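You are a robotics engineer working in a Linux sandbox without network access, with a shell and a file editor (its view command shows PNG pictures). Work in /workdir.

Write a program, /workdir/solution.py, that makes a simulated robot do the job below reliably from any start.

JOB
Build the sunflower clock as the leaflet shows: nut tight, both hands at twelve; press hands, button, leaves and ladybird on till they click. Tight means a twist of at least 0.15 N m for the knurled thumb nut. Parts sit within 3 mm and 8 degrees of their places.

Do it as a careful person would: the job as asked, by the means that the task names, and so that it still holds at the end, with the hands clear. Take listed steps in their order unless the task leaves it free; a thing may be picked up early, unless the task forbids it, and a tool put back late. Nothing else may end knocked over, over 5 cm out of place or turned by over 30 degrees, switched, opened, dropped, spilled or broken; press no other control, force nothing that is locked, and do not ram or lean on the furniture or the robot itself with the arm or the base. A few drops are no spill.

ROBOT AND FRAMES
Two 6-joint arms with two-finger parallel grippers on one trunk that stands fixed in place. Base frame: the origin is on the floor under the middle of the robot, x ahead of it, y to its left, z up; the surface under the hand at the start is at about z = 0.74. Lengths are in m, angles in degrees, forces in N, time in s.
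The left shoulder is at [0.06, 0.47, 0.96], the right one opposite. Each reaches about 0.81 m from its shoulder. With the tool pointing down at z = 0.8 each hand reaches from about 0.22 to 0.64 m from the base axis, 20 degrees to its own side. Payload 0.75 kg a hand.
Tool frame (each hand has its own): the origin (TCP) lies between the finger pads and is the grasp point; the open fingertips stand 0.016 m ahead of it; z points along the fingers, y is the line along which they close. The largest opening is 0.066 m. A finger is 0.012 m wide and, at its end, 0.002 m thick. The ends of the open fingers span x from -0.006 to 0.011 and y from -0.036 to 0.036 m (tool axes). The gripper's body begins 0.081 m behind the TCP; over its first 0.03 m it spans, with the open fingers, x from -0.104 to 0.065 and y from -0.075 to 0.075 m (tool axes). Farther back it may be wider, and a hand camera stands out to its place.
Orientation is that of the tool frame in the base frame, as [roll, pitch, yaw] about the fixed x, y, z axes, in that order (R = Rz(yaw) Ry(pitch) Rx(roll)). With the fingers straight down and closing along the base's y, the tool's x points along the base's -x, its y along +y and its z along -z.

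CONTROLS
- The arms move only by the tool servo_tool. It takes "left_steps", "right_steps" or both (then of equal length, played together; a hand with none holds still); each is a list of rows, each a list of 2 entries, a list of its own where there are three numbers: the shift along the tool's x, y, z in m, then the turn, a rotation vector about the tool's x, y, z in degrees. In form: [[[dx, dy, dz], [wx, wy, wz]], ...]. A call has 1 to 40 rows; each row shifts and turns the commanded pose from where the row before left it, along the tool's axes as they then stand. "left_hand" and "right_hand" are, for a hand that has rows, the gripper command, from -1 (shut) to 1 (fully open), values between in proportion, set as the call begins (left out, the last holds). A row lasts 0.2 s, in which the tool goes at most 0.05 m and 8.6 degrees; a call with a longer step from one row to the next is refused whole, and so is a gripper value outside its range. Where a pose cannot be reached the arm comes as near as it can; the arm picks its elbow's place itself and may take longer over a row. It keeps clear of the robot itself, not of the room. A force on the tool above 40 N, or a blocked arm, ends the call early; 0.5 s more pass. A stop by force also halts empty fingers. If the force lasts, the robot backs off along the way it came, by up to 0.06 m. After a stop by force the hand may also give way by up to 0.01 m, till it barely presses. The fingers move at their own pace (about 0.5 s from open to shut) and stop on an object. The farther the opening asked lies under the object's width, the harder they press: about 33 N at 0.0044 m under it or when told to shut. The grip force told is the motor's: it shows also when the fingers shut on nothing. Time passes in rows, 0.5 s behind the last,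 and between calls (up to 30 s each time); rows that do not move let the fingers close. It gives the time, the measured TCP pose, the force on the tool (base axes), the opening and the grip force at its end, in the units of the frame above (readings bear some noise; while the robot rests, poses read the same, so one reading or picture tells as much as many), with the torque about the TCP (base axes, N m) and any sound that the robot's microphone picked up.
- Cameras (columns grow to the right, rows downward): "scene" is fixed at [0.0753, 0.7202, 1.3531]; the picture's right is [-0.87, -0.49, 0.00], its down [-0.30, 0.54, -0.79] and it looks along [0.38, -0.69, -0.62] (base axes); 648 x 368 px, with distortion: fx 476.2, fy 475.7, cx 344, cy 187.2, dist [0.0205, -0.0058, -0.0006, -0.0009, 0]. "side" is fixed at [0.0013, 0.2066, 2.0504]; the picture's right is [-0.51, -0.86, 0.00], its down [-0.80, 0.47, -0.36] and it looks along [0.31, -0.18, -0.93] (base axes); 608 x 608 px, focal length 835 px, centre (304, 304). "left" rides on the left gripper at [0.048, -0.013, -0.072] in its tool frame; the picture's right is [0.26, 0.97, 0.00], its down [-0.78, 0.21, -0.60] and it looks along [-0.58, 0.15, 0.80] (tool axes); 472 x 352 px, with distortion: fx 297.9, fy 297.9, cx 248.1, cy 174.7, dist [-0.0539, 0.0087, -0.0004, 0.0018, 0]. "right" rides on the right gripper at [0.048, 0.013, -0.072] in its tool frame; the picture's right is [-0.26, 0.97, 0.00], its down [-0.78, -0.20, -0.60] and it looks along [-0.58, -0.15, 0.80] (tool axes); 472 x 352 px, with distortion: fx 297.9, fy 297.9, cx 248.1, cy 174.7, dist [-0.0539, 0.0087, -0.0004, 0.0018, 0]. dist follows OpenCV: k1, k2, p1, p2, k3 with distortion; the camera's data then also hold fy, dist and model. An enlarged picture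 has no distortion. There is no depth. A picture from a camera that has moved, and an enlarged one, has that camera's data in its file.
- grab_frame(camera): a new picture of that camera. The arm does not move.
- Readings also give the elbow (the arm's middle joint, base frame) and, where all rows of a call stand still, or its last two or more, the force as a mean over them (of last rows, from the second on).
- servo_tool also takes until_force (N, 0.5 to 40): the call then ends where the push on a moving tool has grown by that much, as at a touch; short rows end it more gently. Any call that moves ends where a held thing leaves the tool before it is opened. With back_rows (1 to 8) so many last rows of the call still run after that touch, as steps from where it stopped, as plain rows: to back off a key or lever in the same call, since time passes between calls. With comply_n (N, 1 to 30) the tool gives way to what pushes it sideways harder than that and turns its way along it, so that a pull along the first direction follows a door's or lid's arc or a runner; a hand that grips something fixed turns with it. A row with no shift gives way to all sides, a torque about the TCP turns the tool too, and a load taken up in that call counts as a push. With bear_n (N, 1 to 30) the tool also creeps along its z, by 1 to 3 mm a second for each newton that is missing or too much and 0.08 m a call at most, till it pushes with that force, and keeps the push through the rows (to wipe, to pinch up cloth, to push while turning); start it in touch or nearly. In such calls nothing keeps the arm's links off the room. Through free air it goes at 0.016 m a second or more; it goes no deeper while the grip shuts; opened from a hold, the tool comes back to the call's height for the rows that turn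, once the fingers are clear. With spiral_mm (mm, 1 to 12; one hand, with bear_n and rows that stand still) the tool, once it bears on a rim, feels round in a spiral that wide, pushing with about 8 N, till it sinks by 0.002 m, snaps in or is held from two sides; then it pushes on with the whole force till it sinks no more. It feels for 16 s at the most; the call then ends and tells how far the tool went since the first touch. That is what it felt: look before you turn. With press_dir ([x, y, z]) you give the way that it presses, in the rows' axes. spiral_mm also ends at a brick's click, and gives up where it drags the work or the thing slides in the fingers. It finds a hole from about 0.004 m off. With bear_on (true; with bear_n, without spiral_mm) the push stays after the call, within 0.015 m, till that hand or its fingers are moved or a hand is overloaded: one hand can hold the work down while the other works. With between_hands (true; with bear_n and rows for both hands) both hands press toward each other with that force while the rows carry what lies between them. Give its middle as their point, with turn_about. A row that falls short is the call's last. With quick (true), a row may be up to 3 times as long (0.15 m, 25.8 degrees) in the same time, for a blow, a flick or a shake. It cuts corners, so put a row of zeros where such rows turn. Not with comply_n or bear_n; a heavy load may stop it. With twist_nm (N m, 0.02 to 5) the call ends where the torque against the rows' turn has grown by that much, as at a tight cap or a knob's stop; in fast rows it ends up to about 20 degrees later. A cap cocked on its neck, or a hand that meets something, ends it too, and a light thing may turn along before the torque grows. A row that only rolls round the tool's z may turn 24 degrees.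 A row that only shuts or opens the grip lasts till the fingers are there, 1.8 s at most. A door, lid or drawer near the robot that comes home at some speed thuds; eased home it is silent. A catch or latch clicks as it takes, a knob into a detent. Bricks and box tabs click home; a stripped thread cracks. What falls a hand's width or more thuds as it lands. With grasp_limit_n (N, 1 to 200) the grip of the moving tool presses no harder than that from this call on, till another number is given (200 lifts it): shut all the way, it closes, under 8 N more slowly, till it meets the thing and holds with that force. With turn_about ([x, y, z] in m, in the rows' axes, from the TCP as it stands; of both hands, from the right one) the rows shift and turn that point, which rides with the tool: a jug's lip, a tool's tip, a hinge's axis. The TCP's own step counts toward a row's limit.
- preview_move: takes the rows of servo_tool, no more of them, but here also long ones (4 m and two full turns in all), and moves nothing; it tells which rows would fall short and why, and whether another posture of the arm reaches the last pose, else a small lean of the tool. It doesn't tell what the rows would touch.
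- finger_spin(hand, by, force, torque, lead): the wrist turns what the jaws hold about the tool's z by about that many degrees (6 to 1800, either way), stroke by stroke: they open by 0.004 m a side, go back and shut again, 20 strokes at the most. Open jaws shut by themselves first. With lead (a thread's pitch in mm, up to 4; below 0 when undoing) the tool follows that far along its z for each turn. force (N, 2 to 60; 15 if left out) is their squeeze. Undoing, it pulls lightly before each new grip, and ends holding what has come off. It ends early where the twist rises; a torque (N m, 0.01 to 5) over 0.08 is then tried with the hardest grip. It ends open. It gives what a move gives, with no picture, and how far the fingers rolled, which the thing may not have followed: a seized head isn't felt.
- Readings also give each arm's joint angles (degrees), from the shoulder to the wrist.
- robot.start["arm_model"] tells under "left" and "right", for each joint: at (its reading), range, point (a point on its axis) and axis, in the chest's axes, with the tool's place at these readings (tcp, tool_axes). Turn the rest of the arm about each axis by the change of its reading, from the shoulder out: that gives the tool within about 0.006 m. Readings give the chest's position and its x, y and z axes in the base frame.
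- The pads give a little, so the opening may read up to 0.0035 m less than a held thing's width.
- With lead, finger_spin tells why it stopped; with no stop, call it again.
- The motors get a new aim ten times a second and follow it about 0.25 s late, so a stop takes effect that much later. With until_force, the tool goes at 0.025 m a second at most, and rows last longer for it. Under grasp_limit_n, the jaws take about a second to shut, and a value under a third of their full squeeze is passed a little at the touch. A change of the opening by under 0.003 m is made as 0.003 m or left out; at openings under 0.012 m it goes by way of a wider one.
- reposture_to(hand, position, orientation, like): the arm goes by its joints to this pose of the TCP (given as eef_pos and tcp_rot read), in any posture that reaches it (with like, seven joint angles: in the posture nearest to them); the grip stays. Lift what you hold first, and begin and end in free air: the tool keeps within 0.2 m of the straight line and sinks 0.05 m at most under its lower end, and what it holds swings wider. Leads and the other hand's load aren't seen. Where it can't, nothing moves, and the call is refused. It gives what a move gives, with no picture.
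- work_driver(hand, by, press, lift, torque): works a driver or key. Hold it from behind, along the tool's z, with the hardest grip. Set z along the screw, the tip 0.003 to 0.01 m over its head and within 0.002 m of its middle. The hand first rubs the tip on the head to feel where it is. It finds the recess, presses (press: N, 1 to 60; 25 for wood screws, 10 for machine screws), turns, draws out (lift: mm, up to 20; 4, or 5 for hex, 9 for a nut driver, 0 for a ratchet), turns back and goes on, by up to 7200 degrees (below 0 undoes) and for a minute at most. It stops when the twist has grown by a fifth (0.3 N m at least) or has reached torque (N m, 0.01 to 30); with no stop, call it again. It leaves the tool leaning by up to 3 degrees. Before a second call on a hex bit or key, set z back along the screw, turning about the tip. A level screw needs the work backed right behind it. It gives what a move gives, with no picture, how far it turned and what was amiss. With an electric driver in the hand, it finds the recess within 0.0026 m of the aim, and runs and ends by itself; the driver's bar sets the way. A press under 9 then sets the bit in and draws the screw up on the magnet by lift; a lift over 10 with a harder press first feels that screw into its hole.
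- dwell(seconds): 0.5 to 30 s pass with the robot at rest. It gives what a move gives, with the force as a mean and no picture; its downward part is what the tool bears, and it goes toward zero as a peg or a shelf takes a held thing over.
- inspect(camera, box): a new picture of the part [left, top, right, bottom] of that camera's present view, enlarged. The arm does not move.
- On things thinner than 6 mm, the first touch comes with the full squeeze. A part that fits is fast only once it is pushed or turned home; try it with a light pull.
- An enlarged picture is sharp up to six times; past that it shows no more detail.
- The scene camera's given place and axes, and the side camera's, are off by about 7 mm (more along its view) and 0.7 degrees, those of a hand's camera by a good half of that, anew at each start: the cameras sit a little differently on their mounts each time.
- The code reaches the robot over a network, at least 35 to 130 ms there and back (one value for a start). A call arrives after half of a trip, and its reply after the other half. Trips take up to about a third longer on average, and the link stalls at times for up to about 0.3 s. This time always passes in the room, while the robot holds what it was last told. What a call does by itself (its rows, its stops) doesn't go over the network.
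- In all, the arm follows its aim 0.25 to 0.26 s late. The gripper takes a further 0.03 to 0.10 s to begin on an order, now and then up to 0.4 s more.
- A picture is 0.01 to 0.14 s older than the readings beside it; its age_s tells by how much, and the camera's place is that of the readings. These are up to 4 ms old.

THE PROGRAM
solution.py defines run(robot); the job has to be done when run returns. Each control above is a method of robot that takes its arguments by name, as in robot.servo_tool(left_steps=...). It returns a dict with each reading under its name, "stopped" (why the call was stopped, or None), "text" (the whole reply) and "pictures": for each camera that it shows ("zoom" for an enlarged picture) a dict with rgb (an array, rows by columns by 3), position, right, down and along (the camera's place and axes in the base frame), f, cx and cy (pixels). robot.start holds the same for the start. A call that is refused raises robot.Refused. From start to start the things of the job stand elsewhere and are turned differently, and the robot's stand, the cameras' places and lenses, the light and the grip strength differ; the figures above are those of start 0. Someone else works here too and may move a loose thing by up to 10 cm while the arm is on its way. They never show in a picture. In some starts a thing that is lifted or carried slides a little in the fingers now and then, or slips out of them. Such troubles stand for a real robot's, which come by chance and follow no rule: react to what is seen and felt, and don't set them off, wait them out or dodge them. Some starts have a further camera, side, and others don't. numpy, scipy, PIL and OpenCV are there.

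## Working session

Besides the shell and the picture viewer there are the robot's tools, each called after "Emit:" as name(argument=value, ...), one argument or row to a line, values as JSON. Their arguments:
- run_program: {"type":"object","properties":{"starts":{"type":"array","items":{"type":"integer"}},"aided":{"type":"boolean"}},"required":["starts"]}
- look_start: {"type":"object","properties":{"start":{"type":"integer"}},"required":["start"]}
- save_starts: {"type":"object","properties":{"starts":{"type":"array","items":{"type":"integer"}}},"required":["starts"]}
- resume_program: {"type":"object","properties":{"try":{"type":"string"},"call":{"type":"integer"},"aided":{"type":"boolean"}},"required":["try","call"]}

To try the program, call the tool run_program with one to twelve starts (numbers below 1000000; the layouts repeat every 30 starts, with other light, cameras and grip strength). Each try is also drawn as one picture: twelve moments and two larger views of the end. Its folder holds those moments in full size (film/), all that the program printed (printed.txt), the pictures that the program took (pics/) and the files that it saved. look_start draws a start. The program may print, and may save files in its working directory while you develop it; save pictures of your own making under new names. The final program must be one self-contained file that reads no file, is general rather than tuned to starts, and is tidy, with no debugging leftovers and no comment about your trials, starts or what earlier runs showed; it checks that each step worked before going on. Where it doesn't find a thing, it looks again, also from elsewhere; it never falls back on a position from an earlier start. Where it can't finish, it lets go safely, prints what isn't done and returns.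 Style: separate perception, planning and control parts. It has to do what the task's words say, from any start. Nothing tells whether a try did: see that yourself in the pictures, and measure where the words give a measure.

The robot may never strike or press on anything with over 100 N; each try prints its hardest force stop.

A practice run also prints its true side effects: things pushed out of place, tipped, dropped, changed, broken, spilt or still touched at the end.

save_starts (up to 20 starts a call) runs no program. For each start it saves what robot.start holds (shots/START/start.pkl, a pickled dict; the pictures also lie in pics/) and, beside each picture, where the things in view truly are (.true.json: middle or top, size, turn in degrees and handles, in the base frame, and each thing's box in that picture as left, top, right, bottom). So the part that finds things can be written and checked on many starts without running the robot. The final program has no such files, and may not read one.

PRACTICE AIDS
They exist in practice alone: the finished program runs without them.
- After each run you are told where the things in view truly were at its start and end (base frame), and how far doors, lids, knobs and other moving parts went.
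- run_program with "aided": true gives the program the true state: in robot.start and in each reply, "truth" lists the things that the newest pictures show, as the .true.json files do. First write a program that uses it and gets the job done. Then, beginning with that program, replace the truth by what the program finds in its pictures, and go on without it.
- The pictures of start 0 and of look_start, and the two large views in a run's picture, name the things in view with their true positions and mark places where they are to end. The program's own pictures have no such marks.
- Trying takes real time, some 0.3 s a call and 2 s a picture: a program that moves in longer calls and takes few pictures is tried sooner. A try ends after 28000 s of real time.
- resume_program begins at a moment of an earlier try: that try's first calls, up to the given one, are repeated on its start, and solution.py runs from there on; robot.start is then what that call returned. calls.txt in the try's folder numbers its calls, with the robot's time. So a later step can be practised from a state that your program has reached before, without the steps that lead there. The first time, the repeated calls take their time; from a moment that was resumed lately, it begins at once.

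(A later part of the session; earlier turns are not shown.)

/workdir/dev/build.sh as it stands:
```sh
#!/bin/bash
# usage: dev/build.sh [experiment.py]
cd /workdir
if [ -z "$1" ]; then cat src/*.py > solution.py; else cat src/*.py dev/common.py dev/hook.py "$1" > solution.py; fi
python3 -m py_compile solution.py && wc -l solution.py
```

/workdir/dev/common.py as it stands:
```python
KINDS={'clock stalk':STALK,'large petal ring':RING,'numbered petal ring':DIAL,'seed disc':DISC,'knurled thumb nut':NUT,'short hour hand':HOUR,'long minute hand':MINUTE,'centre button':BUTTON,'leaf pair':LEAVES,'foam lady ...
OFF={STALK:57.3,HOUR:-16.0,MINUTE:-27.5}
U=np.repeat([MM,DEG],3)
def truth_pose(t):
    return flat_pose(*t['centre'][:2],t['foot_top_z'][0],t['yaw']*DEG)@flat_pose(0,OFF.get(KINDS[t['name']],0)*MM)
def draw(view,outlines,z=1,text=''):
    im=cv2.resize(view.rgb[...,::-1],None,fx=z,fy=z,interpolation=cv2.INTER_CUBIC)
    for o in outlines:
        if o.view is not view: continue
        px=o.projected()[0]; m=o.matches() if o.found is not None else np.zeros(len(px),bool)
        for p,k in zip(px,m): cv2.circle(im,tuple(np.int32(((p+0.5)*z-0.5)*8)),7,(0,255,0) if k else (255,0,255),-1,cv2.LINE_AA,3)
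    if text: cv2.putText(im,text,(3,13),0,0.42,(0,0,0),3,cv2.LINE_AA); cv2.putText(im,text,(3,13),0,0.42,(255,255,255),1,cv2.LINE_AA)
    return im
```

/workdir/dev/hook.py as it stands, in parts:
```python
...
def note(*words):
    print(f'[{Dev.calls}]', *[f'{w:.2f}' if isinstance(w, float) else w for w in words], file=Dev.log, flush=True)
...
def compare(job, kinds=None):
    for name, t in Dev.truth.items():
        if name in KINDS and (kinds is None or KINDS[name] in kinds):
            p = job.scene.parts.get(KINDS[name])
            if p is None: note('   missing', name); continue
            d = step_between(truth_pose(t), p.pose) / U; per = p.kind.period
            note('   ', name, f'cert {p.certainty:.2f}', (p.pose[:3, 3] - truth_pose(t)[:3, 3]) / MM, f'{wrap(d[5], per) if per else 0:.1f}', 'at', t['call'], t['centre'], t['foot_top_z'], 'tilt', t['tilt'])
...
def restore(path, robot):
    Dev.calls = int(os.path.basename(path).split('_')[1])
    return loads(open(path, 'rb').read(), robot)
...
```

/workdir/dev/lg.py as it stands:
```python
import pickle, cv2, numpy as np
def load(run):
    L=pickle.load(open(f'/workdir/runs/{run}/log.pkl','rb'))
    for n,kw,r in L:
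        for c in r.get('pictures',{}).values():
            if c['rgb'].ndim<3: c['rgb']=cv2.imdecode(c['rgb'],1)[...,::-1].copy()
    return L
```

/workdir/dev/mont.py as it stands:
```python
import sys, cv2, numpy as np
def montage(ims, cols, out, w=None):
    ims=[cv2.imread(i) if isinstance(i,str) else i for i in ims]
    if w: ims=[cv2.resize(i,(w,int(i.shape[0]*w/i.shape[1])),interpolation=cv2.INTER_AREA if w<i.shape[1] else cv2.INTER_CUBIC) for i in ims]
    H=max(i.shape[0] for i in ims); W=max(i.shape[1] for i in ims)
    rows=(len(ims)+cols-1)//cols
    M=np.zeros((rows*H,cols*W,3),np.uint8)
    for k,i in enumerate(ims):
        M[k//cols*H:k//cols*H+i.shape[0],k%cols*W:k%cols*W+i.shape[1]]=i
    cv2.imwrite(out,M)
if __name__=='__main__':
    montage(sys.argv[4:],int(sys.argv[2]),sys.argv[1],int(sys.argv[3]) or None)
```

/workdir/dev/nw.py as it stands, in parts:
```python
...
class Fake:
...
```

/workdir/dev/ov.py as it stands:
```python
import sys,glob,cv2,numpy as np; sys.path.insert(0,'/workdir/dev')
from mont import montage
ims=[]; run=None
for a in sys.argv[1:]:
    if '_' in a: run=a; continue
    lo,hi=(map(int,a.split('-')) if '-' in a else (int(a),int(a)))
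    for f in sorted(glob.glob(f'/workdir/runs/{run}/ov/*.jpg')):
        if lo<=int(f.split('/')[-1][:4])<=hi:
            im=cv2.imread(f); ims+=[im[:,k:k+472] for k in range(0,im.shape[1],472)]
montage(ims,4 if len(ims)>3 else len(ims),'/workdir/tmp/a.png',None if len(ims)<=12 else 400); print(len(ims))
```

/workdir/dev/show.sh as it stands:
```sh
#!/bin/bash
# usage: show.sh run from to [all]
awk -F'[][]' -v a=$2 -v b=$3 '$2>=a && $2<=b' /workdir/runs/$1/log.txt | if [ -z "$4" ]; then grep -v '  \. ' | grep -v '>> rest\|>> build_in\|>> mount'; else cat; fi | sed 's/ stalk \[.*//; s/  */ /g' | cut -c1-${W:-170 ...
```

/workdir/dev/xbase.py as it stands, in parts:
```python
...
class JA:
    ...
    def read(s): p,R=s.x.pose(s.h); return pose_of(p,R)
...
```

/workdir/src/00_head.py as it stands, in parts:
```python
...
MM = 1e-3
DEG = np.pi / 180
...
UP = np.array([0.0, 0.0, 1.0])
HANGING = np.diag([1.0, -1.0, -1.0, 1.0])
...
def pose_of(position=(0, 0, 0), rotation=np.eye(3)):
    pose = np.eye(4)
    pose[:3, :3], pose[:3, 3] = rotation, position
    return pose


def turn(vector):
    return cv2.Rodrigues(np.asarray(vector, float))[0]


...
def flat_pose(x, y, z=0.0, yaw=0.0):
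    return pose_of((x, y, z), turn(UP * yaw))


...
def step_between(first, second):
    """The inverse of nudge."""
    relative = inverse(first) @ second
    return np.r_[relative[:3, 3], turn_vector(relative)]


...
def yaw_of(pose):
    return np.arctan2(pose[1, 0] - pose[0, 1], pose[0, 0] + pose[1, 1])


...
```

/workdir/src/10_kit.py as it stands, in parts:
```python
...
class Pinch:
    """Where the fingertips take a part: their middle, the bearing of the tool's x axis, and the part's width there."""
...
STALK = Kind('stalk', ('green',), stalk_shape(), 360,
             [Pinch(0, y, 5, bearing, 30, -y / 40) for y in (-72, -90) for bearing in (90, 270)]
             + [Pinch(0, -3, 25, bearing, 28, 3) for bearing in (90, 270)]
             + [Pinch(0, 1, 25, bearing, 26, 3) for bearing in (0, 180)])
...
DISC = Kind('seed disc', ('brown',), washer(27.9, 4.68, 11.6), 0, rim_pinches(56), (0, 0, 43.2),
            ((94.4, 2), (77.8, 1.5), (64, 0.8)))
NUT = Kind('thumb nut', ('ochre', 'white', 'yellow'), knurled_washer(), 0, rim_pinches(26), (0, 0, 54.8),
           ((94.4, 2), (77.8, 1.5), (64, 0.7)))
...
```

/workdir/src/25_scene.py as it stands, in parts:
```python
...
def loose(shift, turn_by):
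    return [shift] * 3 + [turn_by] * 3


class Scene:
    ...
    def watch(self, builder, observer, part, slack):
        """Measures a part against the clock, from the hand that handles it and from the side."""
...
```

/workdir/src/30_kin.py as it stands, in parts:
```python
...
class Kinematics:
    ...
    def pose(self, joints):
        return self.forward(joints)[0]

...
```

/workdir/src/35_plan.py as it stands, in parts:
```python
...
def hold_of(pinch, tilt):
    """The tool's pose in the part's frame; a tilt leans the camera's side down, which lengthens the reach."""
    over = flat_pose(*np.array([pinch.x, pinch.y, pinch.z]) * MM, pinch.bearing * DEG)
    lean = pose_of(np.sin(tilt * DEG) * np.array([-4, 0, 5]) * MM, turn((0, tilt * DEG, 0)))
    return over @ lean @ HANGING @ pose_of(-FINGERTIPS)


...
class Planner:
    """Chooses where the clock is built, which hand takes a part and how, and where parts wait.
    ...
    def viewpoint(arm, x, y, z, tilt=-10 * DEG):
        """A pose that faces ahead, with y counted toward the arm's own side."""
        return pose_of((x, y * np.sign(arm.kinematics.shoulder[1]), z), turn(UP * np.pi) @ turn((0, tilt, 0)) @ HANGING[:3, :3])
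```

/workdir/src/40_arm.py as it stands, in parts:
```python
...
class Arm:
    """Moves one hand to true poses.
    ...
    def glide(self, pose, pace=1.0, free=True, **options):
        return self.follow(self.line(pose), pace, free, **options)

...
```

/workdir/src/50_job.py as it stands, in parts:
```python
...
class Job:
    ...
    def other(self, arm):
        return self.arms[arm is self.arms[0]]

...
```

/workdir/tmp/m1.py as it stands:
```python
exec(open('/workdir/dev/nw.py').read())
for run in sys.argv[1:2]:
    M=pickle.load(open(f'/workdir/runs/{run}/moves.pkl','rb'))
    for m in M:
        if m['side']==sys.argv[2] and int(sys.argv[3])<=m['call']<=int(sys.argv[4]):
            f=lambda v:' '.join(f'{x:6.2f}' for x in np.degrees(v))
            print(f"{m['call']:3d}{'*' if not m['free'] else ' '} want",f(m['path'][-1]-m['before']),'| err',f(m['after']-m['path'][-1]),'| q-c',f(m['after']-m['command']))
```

```bash
cd /workdir; python3 tmp/m1.py 015_start3 left 0 400 | cut -c1-170 | head -90
```

```text
 12  want -57.79 -29.80  35.74  -1.08   3.16 -57.61 | err  -0.72   0.33   0.46   0.70  -0.10  -0.62 | q-c  -0.60  -0.27   0.71   0.82  -0.30  -0.42
 65  want  60.28  54.02 -33.32   0.43 -31.34  55.18 | err   0.53  -0.43  -0.06  -0.40   0.30   0.50 | q-c  -0.02  -0.84  -0.03   0.14   0.45  -0.07
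 68  want  -1.49   4.44   2.01   3.32  -6.47   0.46 | err  -0.08  -0.03  -0.09  -0.30  -0.19   0.13 | q-c  -0.07  -0.69  -0.09  -0.24   0.13  -0.14
 70  want   0.00   2.01   0.09   0.47  -1.69  -0.26 | err  -0.04   0.17  -0.13  -0.28  -0.12   0.23 | q-c  -0.08  -0.51  -0.19  -0.40   0.09   0.44
 72  want   0.01   0.18   0.12   0.26  -0.19  -0.19 | err  -0.07   0.18  -0.03   0.06   0.14  -0.31 | q-c  -0.13  -0.40  -0.17  -0.23   0.28   0.03
 74  want   0.05  -0.26   0.24  -0.25  -0.35   0.37 | err  -0.04   0.21  -0.22   0.24   0.35   0.24 | q-c  -0.15   0.94  -0.37   0.22   0.57  -0.00
 76  want  -0.04  -0.28   0.26  -0.06  -0.31  -0.27 | err  -0.01   0.23  -0.23   0.08   0.31   0.09 | q-c  -0.14   1.08  -0.51   0.21   0.74   0.39
 78  want  -0.08  -0.24   0.22   0.01  -0.22  -0.15 | err   0.03   0.17   0.03   0.08  -0.42  -0.50 | q-c  -0.11   1.17  -0.39   0.26   0.20  -0.14
 82  want   0.00  -3.25  -0.29   0.01   3.54  -0.02 | err   0.05   0.50   0.29  -0.06  -0.30   0.02 | q-c  -0.07   1.60   0.39   0.17  -0.33   0.08
 84  want   6.82  -7.06  14.84   0.05  -8.65 -71.31 | err   0.31  -0.75   0.23  -0.29  -0.32   0.06 | q-c  -0.02  -0.55   0.00  -0.10  -0.13   0.14
 86* want  -0.19   3.71  -0.41  -0.09  -2.16   0.51 | err  -0.04  -0.45  -0.08   0.10   0.64  -0.01 | q-c   0.05  -0.70   0.33   0.11   0.63  -0.30
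 88  want   0.00  -5.85  -0.74   0.05   6.59  -0.09 | err  -0.03   0.06   0.05  -0.11   0.15   0.10 | q-c   0.06   1.01   0.46  -0.09  -0.25  -0.19
 90  want -37.97  -7.56   9.07   0.69  -1.16 -87.28 | err  -0.07  -0.44   0.12   1.12   0.03  -0.90 | q-c   0.01  -0.66   0.05   0.83   0.11  -0.73
 93  want  -0.08   6.11   1.03  -1.07  -6.59   3.49 | err   0.14   0.02  -0.00   0.05  -0.17   0.41 | q-c   0.17  -0.46   0.00   0.67  -0.06  -0.36
 95  want  -0.06   2.28   0.17  -0.28  -2.38  -0.13 | err   0.11   0.10  -0.18  -0.03   0.26   0.20 | q-c   0.22  -0.37  -0.17   0.62   0.26   0.07
 97  want  -0.08   0.45   0.14   0.01  -0.72  -0.09 | err   0.13  -0.04  -0.16  -0.21   0.36   0.35 | q-c   0.31  -0.45  -0.26   0.42   0.52   0.35
101  want  -0.00  -3.97  -0.23   0.02   4.19  -0.03 | err   0.06   0.20   0.15   0.09   0.06  -0.26 | q-c   0.31   0.97   0.45   0.59   0.03  -0.05
103  want  45.30   1.28 -21.59   0.04  20.84 152.51 | err   0.03  -0.11  -0.43  -0.75   0.02   0.10 | q-c   0.08  -0.42  -0.54  -0.19   0.43  -0.25
111  want   0.33  -0.11   2.75  -0.21  -2.91   1.03 | err  -0.37   0.09   0.09   0.01   0.03   0.10 | q-c  -0.30   0.91  -0.28   0.11   0.45  -0.20
114  want   0.30   0.10   0.03   0.13  -0.24  -0.10 | err  -0.03  -0.15   0.23  -0.19  -0.35   0.05 | q-c  -0.18  -0.48  -0.09  -0.32   0.09   0.21
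117* want   0.03   0.69   0.23   0.19  -0.64  -0.00 | err  -0.00  -0.09  -0.12  -0.06   0.03  -0.24 | q-c  -0.17  -0.50  -0.30  -0.31   0.26  -0.04
120  want  -0.09   4.08   2.04   0.18  -5.95   0.07 | err   0.10  -0.19   0.01  -0.09   0.15  -0.21 | q-c  -0.07  -0.60  -0.17  -0.33   0.38  -0.01
123  want  -0.05   0.42  -0.16   0.11  -0.00   0.41 | err   0.02  -0.14   0.13  -0.02   0.09  -0.08 | q-c  -0.10  -0.67   0.45  -0.32   0.41  -0.41
126* want  -0.09   0.88  -0.00   0.18  -0.84  -0.03 | err  -0.06  -0.01  -0.40   0.07  -0.10   0.18 | q-c   0.08  -0.63   0.01  -0.24   0.28  -0.20
129* want   0.10   1.99   0.30  -0.35  -1.76   0.15 | err  -0.19  -0.07  -0.19   0.06   0.20   0.06 | q-c  -0.29  -0.69  -0.29  -0.00   0.58  -0.32
132* want   0.07   0.42   0.32   0.17  -0.77  -0.23 | err  -0.09  -0.08  -0.28  -0.11   0.41   0.34 | q-c  -0.19  -0.69  -0.38  -0.42   0.79   0.36
136  want  -0.00  -3.23  -0.62   0.01   3.85  -0.02 | err  -0.01   0.26   0.02   0.07  -0.01   0.20 | q-c  -0.11   0.85   0.43  -0.24  -0.03   0.22
139  want -74.21 -52.99  24.77  -0.60  37.43 -53.72 | err  -0.87   0.10  -0.30   1.08  -0.01  -0.98 | q-c  -0.74   0.85  -0.38   0.81  -0.04  -0.83
161  want  69.95  15.88  31.21   0.05 -76.94   7.26 | err   0.32  -2.16  -0.75   0.19   2.72  -0.45 | q-c  -0.31  -2.55  -1.02   0.57   3.09  -1.29
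200  want -27.98  48.64 -74.64   6.91  21.22 -12.36 | err   0.14   0.31  -0.22  -0.18   0.58   0.68 | q-c  -0.06  -1.28  -0.94   0.31   2.15  -0.03
203  want   0.57   4.30   1.37  -0.65  -5.87   0.26 | err   0.46  -0.07   0.63   0.09  -0.51   0.36 | q-c   0.10  -1.48  -0.22   0.71   1.41  -0.34
205  want  -0.31   2.23  -1.26  -0.32  -0.65   0.21 | err   0.15   0.20   0.10  -0.12   0.11   0.28 | q-c   0.31  -1.25   0.12   0.56   1.72  -0.21
207  want  -0.31   0.07   0.24   1.00  -0.88  -1.94 | err   0.09  -0.01  -0.09  -0.11  -0.01   0.17 | q-c   0.33  -1.34  -0.51   0.25   1.66   0.25
209  want  -0.27  -0.01   0.03   1.18   0.44  -1.76 | err   0.04   0.02   0.23  -0.19  -0.22   0.22 | q-c   0.34  -1.32  -0.24   0.11   1.05   0.40
211  want  -0.22  -0.01  -0.25   1.14   0.36  -2.18 | err   0.00  -0.02   0.34   0.06  -0.17  -0.19 | q-c   0.33  -1.35   0.51   0.24   0.97   0.12
213  want  -0.25   0.06  -0.45   1.21   0.57  -2.38 | err  -0.00  -0.09   0.21  -0.20  -0.07   0.28 | q-c   0.33  -1.43   0.59   0.02   0.97   0.48
217  want  -0.00  -3.25   0.10  -0.48   3.13   0.61 | err  -0.07   0.69  -0.13   0.09   0.20   0.03 | q-c   0.26   0.49  -0.12   0.43   1.19  -0.01
219  want   0.32 -13.05  27.07  -2.47 -14.66   6.61 | err  -0.15  -0.83   0.24   1.26  -0.28  -1.71 | q-c  -0.10  -1.81   0.16   1.41   1.23  -1.33
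221* want   0.31   3.62   0.41  -1.83  -3.78   2.51 | err   0.01  -0.48  -0.06   0.35  -0.05  -0.30 | q-c  -0.04  -1.96   0.01   1.50   1.29  -1.34
223  want  -0.00  -6.23  -0.13  -0.70   6.35   0.77 | err   0.29   0.71  -0.65  -0.78   0.32   1.21 | q-c   0.25   0.43  -0.08   0.37   1.27   0.17
225  want  -0.41  11.64 -31.46  -1.48  44.88  59.11 | err  -0.36  -0.15  -0.55  -0.08   0.10  -0.12 | q-c   0.01  -1.20  -0.88   0.60   1.64  -0.44
228  want   0.89   4.45   1.75  -2.68  -5.56   1.67 | err  -0.05   0.10  -0.20   0.25   0.13  -0.07 | q-c  -0.13  -1.04  -0.85   0.88   1.73  -0.46
230  want   0.04   1.58   0.53  -0.35  -2.26   0.15 | err  -0.03  -0.15  -0.08   0.08   0.07   0.05 | q-c  -0.15  -1.23  -0.85   0.86   1.75  -0.38
232  want  -0.07   0.43   0.24   0.17  -0.53   0.29 | err   0.03   0.02   0.03  -0.10   0.05   0.04 | q-c   0.14  -1.15  -0.79   0.49   1.77  -0.36
236  want  -0.00  -3.03  -0.22  -0.01   3.25   0.02 | err  -0.07   0.42   0.35   0.00  -0.49   0.29 | q-c   0.06   0.46   0.05   0.53   0.85  -0.09
238  want  26.59 -11.58   4.21  -0.68   5.94 -117.46 | err   0.21   0.55  -0.57  -0.93   0.56   0.06 | q-c   0.06   0.84  -1.16  -0.16   1.62   0.26
246  want  -0.18   0.35   1.47   1.65  -1.63   1.97 | err   0.02  -0.36   0.14  -0.34  -0.31   0.06 | q-c   0.23  -0.94  -0.79  -0.37   1.48  -0.10
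249  want  -0.08   0.66  -0.34   0.50   0.49  -0.14 | err  -0.03  -0.60   0.26  -0.04  -0.36  -0.10 | q-c   0.19  -1.40  -0.10  -0.27   0.85   0.17
252* want   0.08   1.16   0.08  -0.04  -0.43   0.32 | err  -0.04  -0.13  -0.00  -0.01   0.14   0.17 | q-c  -0.08  -1.28  -0.70  -0.27   1.53  -0.02
255  want   0.08   0.65   0.59  -0.05  -1.22  -0.09 | err  -0.02  -0.31   0.04   0.04  -0.02  -0.29 | q-c  -0.06  -1.46  -0.66  -0.21   1.37  -0.08
258  want   0.05   0.49  -0.04  -0.10  -0.08   0.42 | err  -0.01  -0.14   0.08   0.02  -0.04   0.14 | q-c  -0.05  -1.48  -0.59   0.02   1.34  -0.22
261* want   0.03   0.84   0.02  -0.09  -0.60  -0.03 | err   0.02  -0.19   0.25   0.01  -0.20   0.13 | q-c  -0.03  -1.61  -0.37   0.03   1.16  -0.15
264  want   0.00   0.54   0.05  -0.04  -0.46  -0.09 | err   0.01   0.22  -0.09   0.02   0.43  -0.29 | q-c  -0.04  -1.21  -0.71   0.04   1.78  -0.17
267  want   0.05   0.02   0.00  -0.19  -0.41   0.47 | err  -0.04   0.22  -0.17  -0.08   0.44   0.27 | q-c  -0.08  -1.08  -0.84  -0.05   2.05  -0.19
270  want  -0.02   0.01   0.10   0.15  -0.49  -0.31 | err   0.05   0.13  -0.19   0.02   0.10  -0.15 | q-c  -0.02  -1.03  -0.96  -0.24   1.97  -0.05
273* want   0.06   0.50   0.07  -0.26  -0.32   0.37 | err  -0.02  -0.44   0.17   0.05  -0.38   0.26 | q-c  -0.06  -1.53  -0.72   0.04   1.55  -0.12
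276* want   0.04   2.05  -0.03  -0.10  -1.07  -0.28 | err   0.02  -0.56   0.67  -0.00  -0.64  -0.17 | q-c  -0.02  -1.64  -0.22  -0.01   1.29  -0.16
279* want   0.01   0.94  -0.79  -0.18   0.39   0.50 | err   0.07  -0.53   0.52  -0.10  -0.22   0.22 | q-c   0.03  -1.61   0.13  -0.10   1.32  -0.17
283  want   0.00  -2.65  -1.17   0.01   3.81  -0.03 | err  -0.05   0.23   0.42  -0.03  -0.57   0.22 | q-c  -0.09   0.35   0.04  -0.04   0.96  -0.17
286  want -69.21 -58.58  39.57  -0.91  29.64  54.99 | err  -0.58   0.54  -1.07   1.07   0.27  -0.42 | q-c  -0.41   0.80  -1.71   1.05   1.46  -0.68
310  want  69.53  11.13  30.98   0.16 -71.98   6.75 | err   0.06  -1.80   0.67  -0.63   0.53   0.28 | q-c  -0.36  -2.41  -0.61  -0.01   2.28  -0.23
```

```bash
cd /workdir; W=400 dev/show.sh 015_start3 161 161 a; sed -n 160,163p runs/015_start3/calls.txt | cut -c1-900; cat > tmp/m2.py <<'E'
exec(open('/workdir/dev/nw.py').read())
M=pickle.load(open('/workdir/runs/015_start3/moves.pkl','rb'))
a=Arm(Fake(3),'left'); print(np.degrees(a.kinematics.limits))
for m in M:
    if m['side']=='left' and m['call'] in (139,161,310):
        print(m['call']); 
        for q in m['path']: print(np.degrees(q), a.kinematics.pose(q)[:3,3])
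        print('after',np.degrees(m['after']))
E
python3 tmp/m2.py
```

```text
[161] . servo_ l 21 t 159.00 F [-0.2, -0.4, 3.6] M [0.09, 0.02, -0.01] gap 65.70 left hand out of reach, approached as far as the arm can: row 21 (row 21: the arm would meet the robot's body; short by 0.009 m and 0.0 degrees)
160 154.1 s servo_tool
161 159.0 s servo_tool
162 159.1 s inspect
163 159.4 s inspect
[[-175.   -104.     29.24 -175.   -105.   -175.  ]
 [ 175.     70.    178.    175.    126.    175.  ]]
139
[67.11 33.82 84.11  2.48 62.62 46.56] [0.24 0.03 0.84]
[67.11 31.36 82.48  2.49 66.71 46.52] [0.24 0.03 0.86]
[67.11 29.26 80.28  2.51 71.01 46.48] [0.24 0.03 0.89]
[63.21 27.12 82.22  2.47 71.7  43.67] [0.26 0.05 0.9 ]
[59.3  24.93 84.17  2.44 72.42 40.85] [0.29 0.07 0.91]
[55.39 22.71 86.11  2.4  73.19 38.04] [0.31 0.1  0.92]
[51.49 20.44 88.04  2.37 74.   35.22] [0.33 0.12 0.93]
[47.58 18.14 89.96  2.33 74.88 32.41] [0.34 0.15 0.93]
[43.68 15.8  91.84  2.3  75.81 29.59] [0.35 0.18 0.94]
[39.77 13.43 93.69  2.26 76.82 26.78] [0.36 0.21 0.95]
[35.87 11.03 95.49  2.23 77.91 23.96] [0.37 0.24 0.96]
[31.96  8.6  97.23  2.19 79.08 21.14] [0.37 0.26 0.97]
[28.06  6.14 98.92  2.16 80.34 18.32] [0.38 0.29 0.98]
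[ 24.15   3.67 100.53   2.13  81.69  15.5 ] [0.38 0.32 0.98]
[ 20.24   1.17 102.06   2.1   83.13  12.68] [0.37 0.35 0.99]
[ 16.34  -1.34 103.51   2.06  84.68   9.86] [0.37 0.37 1.  ]
[ 12.43  -3.86 104.86   2.03  86.34   7.04] [0.36 0.4  1.01]
[  8.53  -6.38 106.11   2.    88.09   4.21] [0.35 0.42 1.02]
[  4.62  -8.91 107.25   1.97  89.96   1.38] [0.34 0.44 1.02]
[  0.72 -11.42 108.28   1.93  91.93  -1.45] [0.33 0.46 1.03]
[ -3.19 -13.92 109.19   1.9   94.01  -4.29] [0.31 0.48 1.04]
[ -7.09 -16.39 109.96   1.86  96.18  -7.12] [0.3  0.49 1.05]
[ -7.09 -16.39 109.96   1.86  96.18  -7.12] [0.3  0.49 1.05]
after [ -7.96 -16.28 109.67   2.94  96.18  -8.1 ]
161
[ -8.01 -16.55 109.98   2.92  96.24  -8.14] [0.3  0.49 1.05]
[ -4.12 -16.16 111.15   2.92  93.02  -7.73] [0.3  0.48 1.04]
[ -0.23 -15.79 112.37   2.93  89.77  -7.33] [0.31 0.46 1.03]
[  3.65 -15.43 113.64   2.93  86.49  -6.93] [0.32 0.44 1.02]
[  7.54 -15.09 114.96   2.93  83.17  -6.52] [0.32 0.43 1.01]
[ 11.42 -14.77 116.33   2.93  79.81  -6.12] [0.32 0.41 1.01]
[ 15.31 -14.44 117.75   2.94  76.41  -5.72] [0.32 0.39 1.  ]
[ 19.2  -14.12 119.21   2.94  72.97  -5.31] [0.32 0.37 0.99]
[ 23.08 -13.8  120.71   2.94  69.48  -4.91] [0.32 0.35 0.98]
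[ 26.97 -13.46 122.26   2.94  65.94  -4.5 ] [0.31 0.33 0.97]
[ 30.85 -13.12 123.85   2.95  62.35  -4.1 ] [0.31 0.31 0.96]
[ 34.74 -12.75 125.47   2.95  58.7   -3.7 ] [0.3  0.29 0.95]
[ 38.63 -12.35 127.13   2.95  54.99  -3.29] [0.29 0.27 0.94]
[ 42.51 -11.92 128.81   2.95  51.22  -2.89] [0.28 0.26 0.94]
[ 46.4  -11.44 130.53   2.95  47.37  -2.49] [0.27 0.24 0.93]
[ 50.28 -10.91 132.26   2.96  43.44  -2.08] [0.25 0.23 0.92]
[ 54.17 -10.31 134.02   2.96  39.43  -1.68] [0.24 0.21 0.91]
[ 58.06  -9.64 135.79   2.96  35.32  -1.27] [0.22 0.2  0.9 ]
[ 61.94  -8.87 137.56   2.96  31.13  -0.87] [0.2  0.19 0.89]
[ 61.94  -5.03 139.6    2.97  25.26  -0.87] [0.2  0.19 0.87]
[ 61.94  -0.67 141.19   2.97  19.3   -0.87] [0.21 0.19 0.84]
after [ 62.26  -2.83 140.44   3.16  22.02  -1.32]
310
[ -7.68 -15.86 108.81   2.7   97.04  -7.4 ] [0.3  0.49 1.05]
[ -3.82 -15.52 110.04   2.71  93.81  -7.02] [0.31 0.48 1.04]
[  0.05 -15.19 111.31   2.71  90.55  -6.65] [0.31 0.46 1.04]
[  3.91 -14.89 112.64   2.72  87.25  -6.27] [0.32 0.44 1.03]
[  7.77 -14.59 114.02   2.73  83.92  -5.9 ] [0.32 0.42 1.02]
[ 11.63 -14.31 115.45   2.74  80.55  -5.52] [0.32 0.41 1.01]
[ 15.5  -14.04 116.93   2.75  77.14  -5.15] [0.32 0.39 1.  ]
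[ 19.36 -13.77 118.46   2.76  73.68  -4.77] [0.32 0.37 0.99]
[ 23.22 -13.49 120.03   2.77  70.17  -4.4 ] [0.32 0.35 0.98]
[ 27.08 -13.21 121.64   2.78  66.62  -4.02] [0.32 0.33 0.97]
[ 30.95 -12.91 123.29   2.79  63.01  -3.65] [0.31 0.31 0.96]
[ 34.81 -12.59 124.98   2.8   59.35  -3.27] [0.3  0.29 0.95]
[ 38.67 -12.24 126.7    2.81  55.62  -2.9 ] [0.29 0.27 0.95]
[ 42.53 -11.86 128.45   2.81  51.82  -2.52] [0.28 0.26 0.94]
[ 46.4  -11.43 130.24   2.82  47.95  -2.15] [0.27 0.24 0.93]
[ 50.26 -10.94 132.04   2.83  44.    -1.77] [0.25 0.23 0.92]
[ 54.12 -10.39 133.86   2.84  39.96  -1.4 ] [0.24 0.21 0.91]
[ 57.99  -9.76 135.71   2.85  35.82  -1.02] [0.22 0.2  0.9 ]
[ 61.85  -9.03 137.55   2.86  31.59  -0.65] [0.2  0.19 0.89]
[ 61.85  -4.73 139.79   2.86  25.06  -0.65] [0.2  0.19 0.86]
after [ 61.91  -6.53 140.46   2.23  25.59  -0.37]
```

```bash
cd /workdir; cat > dev/x3.py <<'E'
def grip_nut(job, arm, x=1.0):
    nut = job.scene.parts[NUT]
    for _ in range(4):
        h = hold_of(Pinch(0, 0, 1.0, 0, 26), 0) @ pose_of(((4 - x) * MM, 0, 0))
        base = flat_pose(*nut.pose[:3, 3], yaw_of(arm.pose @ HANGING))
        arm.glide(base @ h, 0.2)
        job.scene.watch(arm, job.other(arm), nut, loose(1, 1))
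        note('err', step_between(flat_pose(*nut.pose[:3, 3], yaw_of(arm.pose @ HANGING)) @ h, arm.pose) / U, 'nut', nut.frame.local[:3, 3] / MM)
def experiment(robot):
    job = restore('/workdir/runs/015_start3/state_0365_thumb.pkl', robot)
    left, right = job.arms; nut = job.scene.parts[NUT]
    note(np.degrees(right.joints))
    grip_nut(job, right)
    for k in range(3):
        r = robot.finger_spin(hand='right', by=720, lead=1.5, force=15, torque=0.05); print(r['text'][-600:])
        right.note(r); right.command = right.joints; left.note(r)
        job.scene.watch(right, left, nut, loose(2, 1)); note('nut', nut.frame.local[:3, 3] / MM, np.degrees(right.joints)); compare(job, [NUT, STALK, DISC])
E
dev/build.sh dev/x3.py
```

```text
1778 solution.py
```

Emit:
resume_program(
  try="015_start3",
  call=365,
  aided=true,
)

```text
start 3: the program ran to its end; ended at 445 s after 21 calls; force stops 0; side effects: sc hour is still touched; picture: runs/016_start3/film.png
truly, at the start (base frame, m): clock stalk middle [0.373, 0.063, 0.787], turned -95.0 degrees; large petal ring middle [0.411, 0.26, 0.745], turned 81.0 degrees; numbered petal ring middle [0.491, -0.115, 0.745], turned 167.0 degrees; seed disc middle [0.554, 0.093, 0.746], turned 77.0 degrees; knurled thumb nut middle [0.347, -0.049, 0.745], turned -138.0 degrees; short hour hand middle [0.303, -0.127, 0.745], turned -10.0 degrees; long minute hand middle [0.291, -0.206, 0.745], turned 133.0 degrees; centre button middle [0.285, -0.028, 0.747], turned 41.0 degrees; leaf pair middle [0.238, 0.227, 0.746], turned -108.0 degrees; foam ladybird middle [0.302, 0.392, 0.749], turned 83.0 degrees; spire middle [0.282, 0.435, 0.758], turned -90.0 degrees
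truly, at the end (base frame, m): clock stalk middle [0.348, -0.001, 0.787], turned 81.0 degrees; large petal ring middle [0.294, 0.007, 0.767], turned 81.0 degrees; numbered petal ring middle [0.294, 0.008, 0.778], turned 81.0 degrees; seed disc middle [0.294, 0.008, 0.79], turned -164.0 degrees; knurled thumb nut middle [0.292, 0.008, 0.805], turned -15.0 degrees; short hour hand middle [0.119, -0.019, 0.145], turned 49.0 degrees; long minute hand middle [0.291, -0.206, 0.745], turned 133.0 degrees; centre button middle [0.16, -0.053, 0.053], turned -73.0 degrees; leaf pair middle [0.238, 0.227, 0.746], turned -108.0 degrees; foam ladybird middle [0.302, 0.392, 0.749], turned 83.0 degrees; spire middle [0.282, 0.435, 0.758], turned -90.0 degrees; onion dome middle [0.332, 0.505, 0.77], turned -90.0 degrees; pavilion roof middle [0.482, 0.495, 0.763], turned -86.0 degrees
ft_joint angles: [62.0, -6.2, 0.0, 140.7, 2.1, 25.2, -0.3]
left_elbow: [0.0731, 0.4459, 1.2649]
right_eef_pos: [0.2986, 0.0057, 0.828]
right_tcp_rot: [180.0, -2.6, -91.1]
right_contact_force: [-0.1, 0.3, 1.2]
right_mean force: [0.0, -0.16, 2.02]
right_moment: [-0.01, -0.01, -0.02]
right_finger_gap: 0.0011
right_gripper_force: 16.2
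right_joint angles: [63.8, 45.9, 0.0, 63.2, -1.2, 73.3, -24.8]
right_elbow: [0.1742, -0.2389, 1.1262]
chest position: [0.0, 0.0, 0.9602]
chest axes: [[1.0, 0.0, 0.0], [0.0, 1.0, 0.0], [0.0, 0.0, 1.0]]
fingers rolled: 340.0
strokes: 3
stopped: the grip shut on nothing
-6.2, 0.0, 140.7, 2.1, 25.2, -0.3]
left_elbow: [0.0731, 0.4459, 1.2649]
right_eef_pos: [0.2985, 0.0054, 0.8282]
right_tcp_rot: [-179.2, -2.7, -104.5]
right_contact_force: [0.2, -0.7, -1.4]
right_mean force: [-0.58, -0.93, -0.2]
right_moment: [0.02, 0.0, 0.0]
right_finger_gap: 0.0072
right_gripper_force: 0.1
right_joint angles: [63.8, 46.0, 0.0, 63.1, -1.4, 73.5, -11.3]
right_elbow: [0.1731, -0.239, 1.126]
chest position: [0.0, 0.0, 0.9602]
chest axes: [[1.0, 0.0, 0.0], [0.0, 1.0, 0.0], [0.0, 0.0, 1.0]]
fingers rolled: 14.0
strokes: 2
stopped: the twist at the wrist rose to the torque asked for
 25.2, -0.3]
left_elbow: [0.0731, 0.4459, 1.2649]
right_eef_pos: [0.2963, 0.0073, 0.8314]
right_tcp_rot: [177.9, -2.3, -46.7]
right_contact_force: [0.9, -1.8, -0.5]
right_mean force: [-0.36, -1.41, 0.04]
right_moment: [-0.02, 0.03, 0.03]
right_finger_gap: 0.0467
right_gripper_force: 0.0
right_joint angles: [64.2, 46.0, 0.0, 62.3, -1.6, 74.4, -68.6]
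right_elbow: [0.1719, -0.2381, 1.1249]
chest position: [0.0, 0.0, 0.9602]
chest axes: [[1.0, 0.0, 0.0], [0.0, 1.0, 0.0], [0.0, 0.0, 1.0]]
heard: thud, thud
fingers rolled: 350.0
strokes: 4
stopped: the twist at the wrist rose to the torque asked for
calls 386 real 165 cpu 4
```

```bash
cd /workdir; W=330 dev/show.sh 016_start3 300 470 a; python3 dev/ov.py 016_start3 366-390
```

```text
[365] [64.06 40.95 68.61 -1.39 68.18 -2.79]
[366] . servo_ r 5 t 322.60 F [-3.9, -7.0, 0.2] M [0.11, -0.11, 0.01] gap 33.80 
[368] err [ 0.14 2.72 -5.71 0.14 -1.39 -0. ] nut [-0.13 0.16 63.67]
[369] . servo_ r 1 t 324.10 F [-3.4, -5.6, 0.9] M [0.08, -0.1, 0.02] gap 33.80 
[371] err [ 0.66 1.75 -1.41 -0.13 -0.87 -0. ] nut [-0.19 0.21 63.72]
[372] . servo_ r 1 t 325.50 F [-2.7, -7.2, 0.4] M [0.14, -0.01, 0.02] gap 33.80 
[374] err [ 0.5 0.73 -1.75 0.08 -0.44 0. ] nut [-0.16 0.1 63.66]
[375] . servo_ r 1 t 326.90 F [-2.6, -7.4, 0.1] M [0.12, -0.04, -0.01] gap 33.80 
[377] err [0.65 0.75 0.34 0.06 0.05 0. ] nut [-0.21 0.18 63.72]
[378] . finger r 0 {'hand': 'right', 'by': 720, 'lead': 1.5, 'force': 15, 'torque': 0.05} t 371.50 F [-0.1, 0.3, 1.2] [0.0, -0.16, 2.02] M [-0.01, -0.01, -0.02] gap 1.10 STOP the grip shut on nothing fingers rolled: 340.0 | strokes: 3 | stopped: the grip shut on nothing
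[380] nut [-0.21 0.18 63.72] [ 63.86 45.85 63.36 -1.1 73.31 -24.73]
[380] clock stalk cert 1.00 [ 2.58 -7.11 0. ] 100.2 at 380 [0.354, 0.008, 0.787] [0.74, 0.835] tilt 0
[380] seed disc cert 1.00 [ 1.88 -7.26 -0.03] 0.0 at 380 [0.298, 0.01, 0.79] [0.784, 0.796] tilt 0
[380] knurled thumb nut cert 1.00 [ 2.56 -8.26 3.72] 0.0 at 380 [0.297, 0.011, 0.805] [0.8, 0.81] tilt 0
[381] . finger r 0 {'hand': 'right', 'by': 720, 'lead': 1.5, 'force': 15, 'torque': 0.05} t 383.00 F [0.2, -0.7, -1.4] [-0.58, -0.93, -0.2] M [0.02, 0.0, 0.0] gap 7.20 STOP the twist at the wrist rose to the torque asked for fingers rolled: 14.0 | strokes: 2 | stopped: the twist at the wrist rose to the torque asked for
[383] nut [-0.21 0.18 63.72] [ 63.95 45.87 63.29 -1.34 73.47 -11.17]
[383] clock stalk cert 1.00 [ 2.75 -7.16 0. ] 88.2 at 383 [0.353, 0.02, 0.787] [0.74, 0.835] tilt 0
[383] seed disc cert 1.00 [ 1.88 -8.26 -0.03] 0.0 at 383 [0.298, 0.011, 0.79] [0.784, 0.796] tilt 0
[383] knurled thumb nut cert 1.00 [ 2.56 -8.26 3.72] 0.0 at 383 [0.297, 0.011, 0.805] [0.8, 0.81] tilt 0
[384] . finger r 0 {'hand': 'right', 'by': 720, 'lead': 1.5, 'force': 15, 'torque': 0.05} t 445.10 F [0.9, -1.8, -0.5] [-0.36, -1.41, 0.04] M [-0.02, 0.03, 0.03] gap 46.70 STOP the twist at the wrist rose to the torque asked for heard: thud, thud | fingers rolled: 350.0 | strokes: 4 | stopped: the twist at the wrist rose to the 
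[386] nut [-0.21 0.18 63.72] [ 64.32 45.8 62.78 -1.54 74.29 -68.48]
[386] clock stalk cert 1.00 [ 7.91 -5.08 0. ] 107.2 at 386 [0.348, -0.001, 0.787] [0.74, 0.835] tilt 0
[386] seed disc cert 1.00 [ 5.88 -5.26 -0.03] 0.0 at 386 [0.294, 0.008, 0.79] [0.784, 0.796] tilt 0
[386] knurled thumb nut cert 1.00 [ 7.56 -5.26 3.72] 0.0 at 386 [0.292, 0.008, 0.805] [0.8, 0.81] tilt 0
14
```

View /workdir/tmp/a.png

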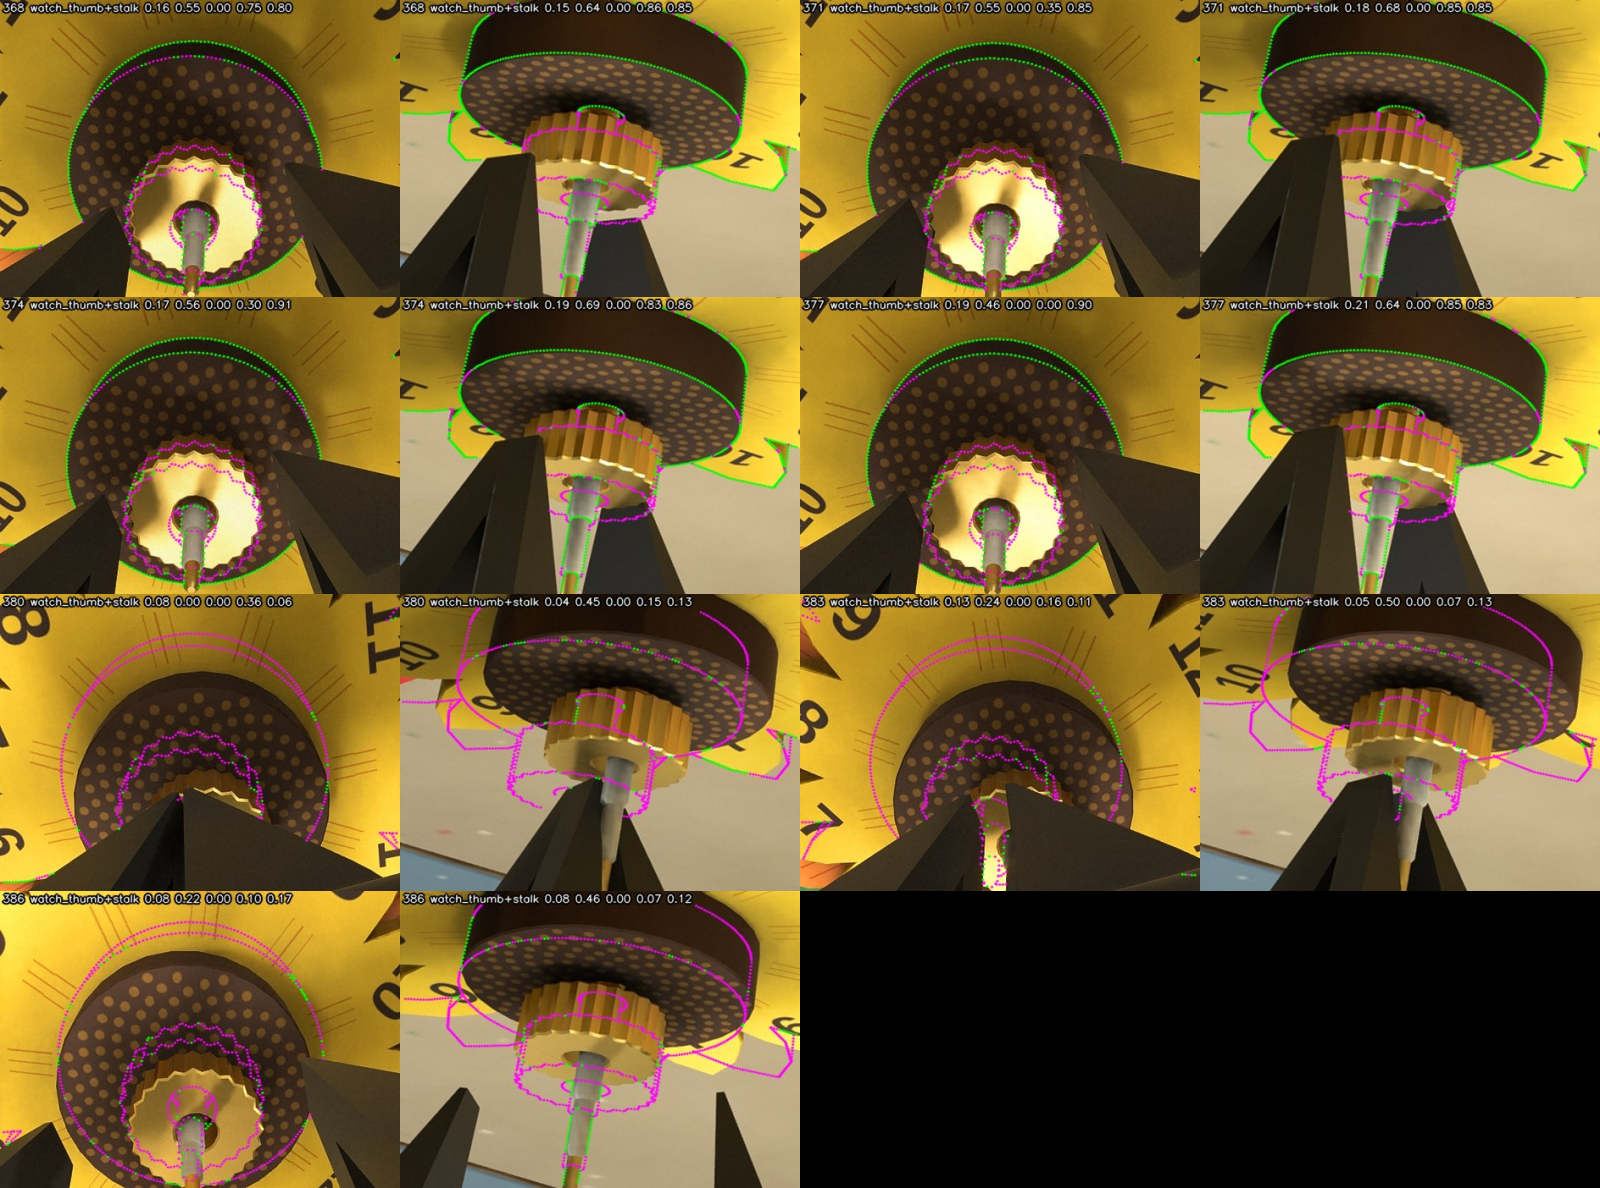

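View /workdir/runs/016_start3/film.png

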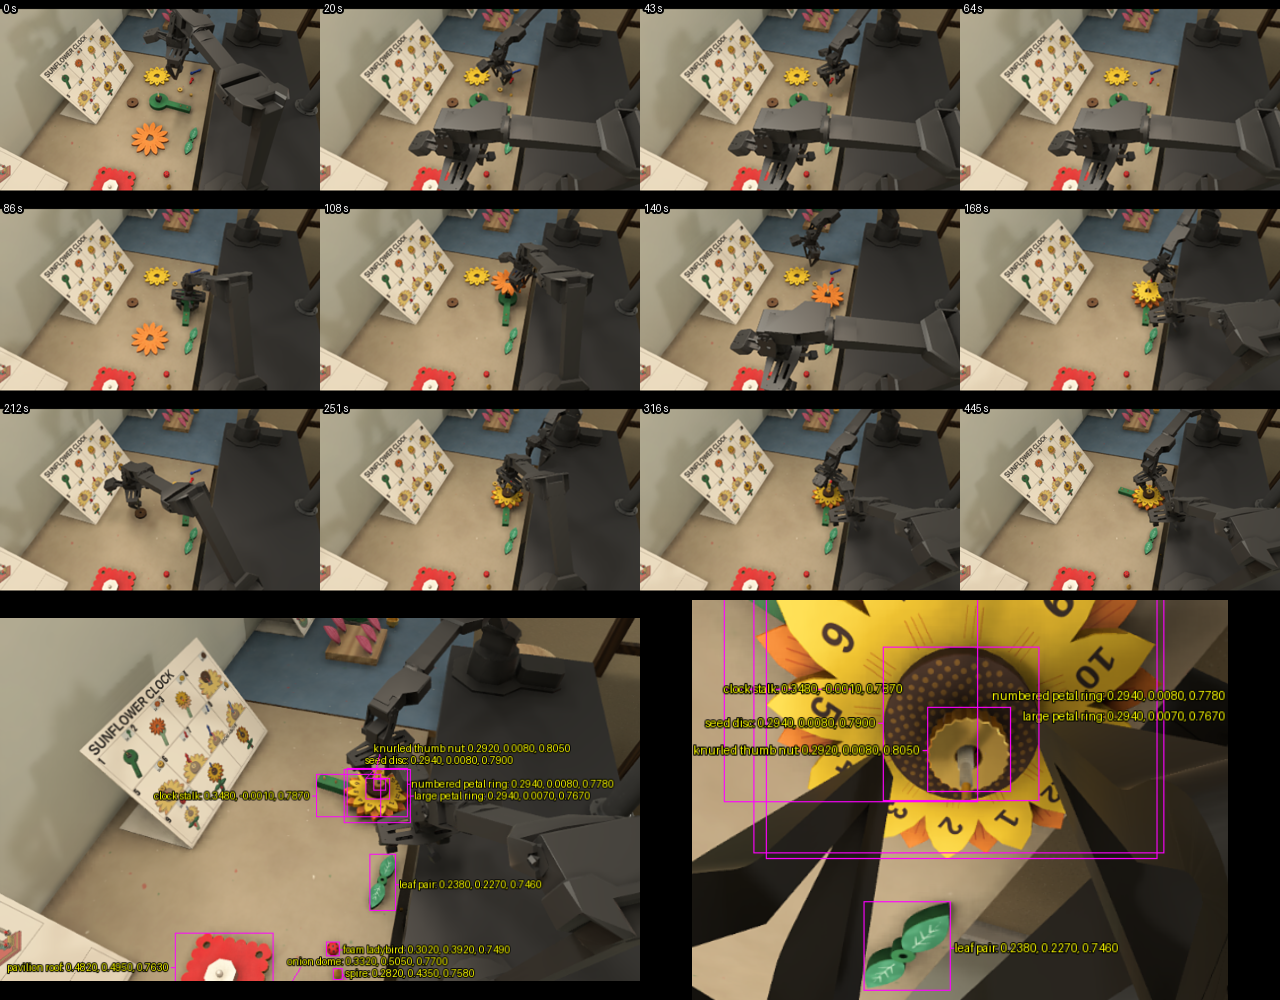

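```bash
cd /workdir; cat > dev/x4.py <<'E'
def experiment(robot):
    job = Job(robot); left = job.arms[0]
    left.glide(Planner.viewpoint(left, 0.36, 0.25, 0.95, 0))
    cmd = left.kinematics.pose(left.command)
    out = []
    import re
    for y in (0.15, 0.3):
      for z in (0.76, 0.80, 0.85):
        for bearing, tilt in ((180, 0), (90, 0), (0, 0), (117, 20), (117, 40), (90, 40), (90, 55), (70, 40)):
            R = turn(UP * bearing * DEG) @ turn((0, tilt * DEG, 0)) @ HANGING[:3, :3]
            poses = [pose_of((x, y, z), R) for x in np.arange(0.36, 0.095, -0.01)]
            rows, p = [], cmd
            for q in poses:
                s = step_between(p, q); rows.append([s[:3].tolist(), np.degrees(s[3:]).tolist()]); p = q
            r = robot.robot.preview_move(left_steps=rows)
            if not out: print(r['text'][:900], list(r.keys()))
            note(y, z, bearing, tilt, r['text'][:330].replace('\n', ' '))
            out.append(1)
E
dev/build.sh dev/x4.py
```

```text
1779 solution.py
```

Emit:
run_program(
  starts=[0],
  aided=true,
)

```text
start 0: the program ran to its end; ended at 8 s after 49 calls; force stops 0; side effects: none; picture: runs/017_start0/film.png
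truly, at the start (base frame, m): clock stalk middle [0.336, 0.065, 0.787], turned -93.0 degrees; large petal ring middle [0.523, 0.279, 0.745], turned -100.0 degrees; numbered petal ring middle [0.485, -0.177, 0.745], turned 172.0 degrees; seed disc middle [0.336, 0.168, 0.746], turned -102.0 degrees; knurled thumb nut middle [0.376, -0.042, 0.745], turned 170.0 degrees; short hour hand middle [0.286, -0.139, 0.745], turned 30.0 degrees; long minute hand middle [0.371, -0.207, 0.745], turned -9.0 degrees; centre button middle [0.248, -0.061, 0.747], turned 34.0 degrees; leaf pair middle [0.318, 0.29, 0.746], turned -66.0 degrees; foam ladybird middle [0.263, 0.183, 0.749], turned -142.0 degrees; spire middle [0.282, 0.435, 0.758], turned -90.0 degrees
truly, at the end (base frame, m): clock stalk middle [0.336, 0.065, 0.787], turned -93.0 degrees; large petal ring middle [0.523, 0.279, 0.745], turned -100.0 degrees; numbered petal ring middle [0.485, -0.177, 0.745], turned 172.0 degrees; seed disc middle [0.336, 0.168, 0.746], turned -102.0 degrees; knurled thumb nut middle [0.376, -0.042, 0.745], turned 170.0 degrees; short hour hand middle [0.286, -0.139, 0.745], turned 30.0 degrees; long minute hand middle [0.371, -0.207, 0.745], turned -9.0 degrees; centre button middle [0.248, -0.061, 0.747], turned 34.0 degrees; leaf pair middle [0.318, 0.29, 0.746], turned -66.0 degrees; foam ladybird middle [0.263, 0.183, 0.749], turned -142.0 degrees; spire middle [0.282, 0.435, 0.758], turned -90.0 degrees; onion dome middle [0.332, 0.505, 0.77], turned -90.0 degrees; pavilion roof middle [0.482, 0.495, 0.763], turned -86.0 degrees
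left hand would fall short: row 15, 16, 17, 18, 19, 20, 21, 22, 23, 24, 25, 26, 27 (row 15: the arm would meet the robot's body; short by 0.009 m and 0.0 degrees; no clear posture reaches the last pose from here) ['stopped', 'text', 'left hand would fall short', 'truth', 'pictures']
calls 1 real 12 cpu 1
```

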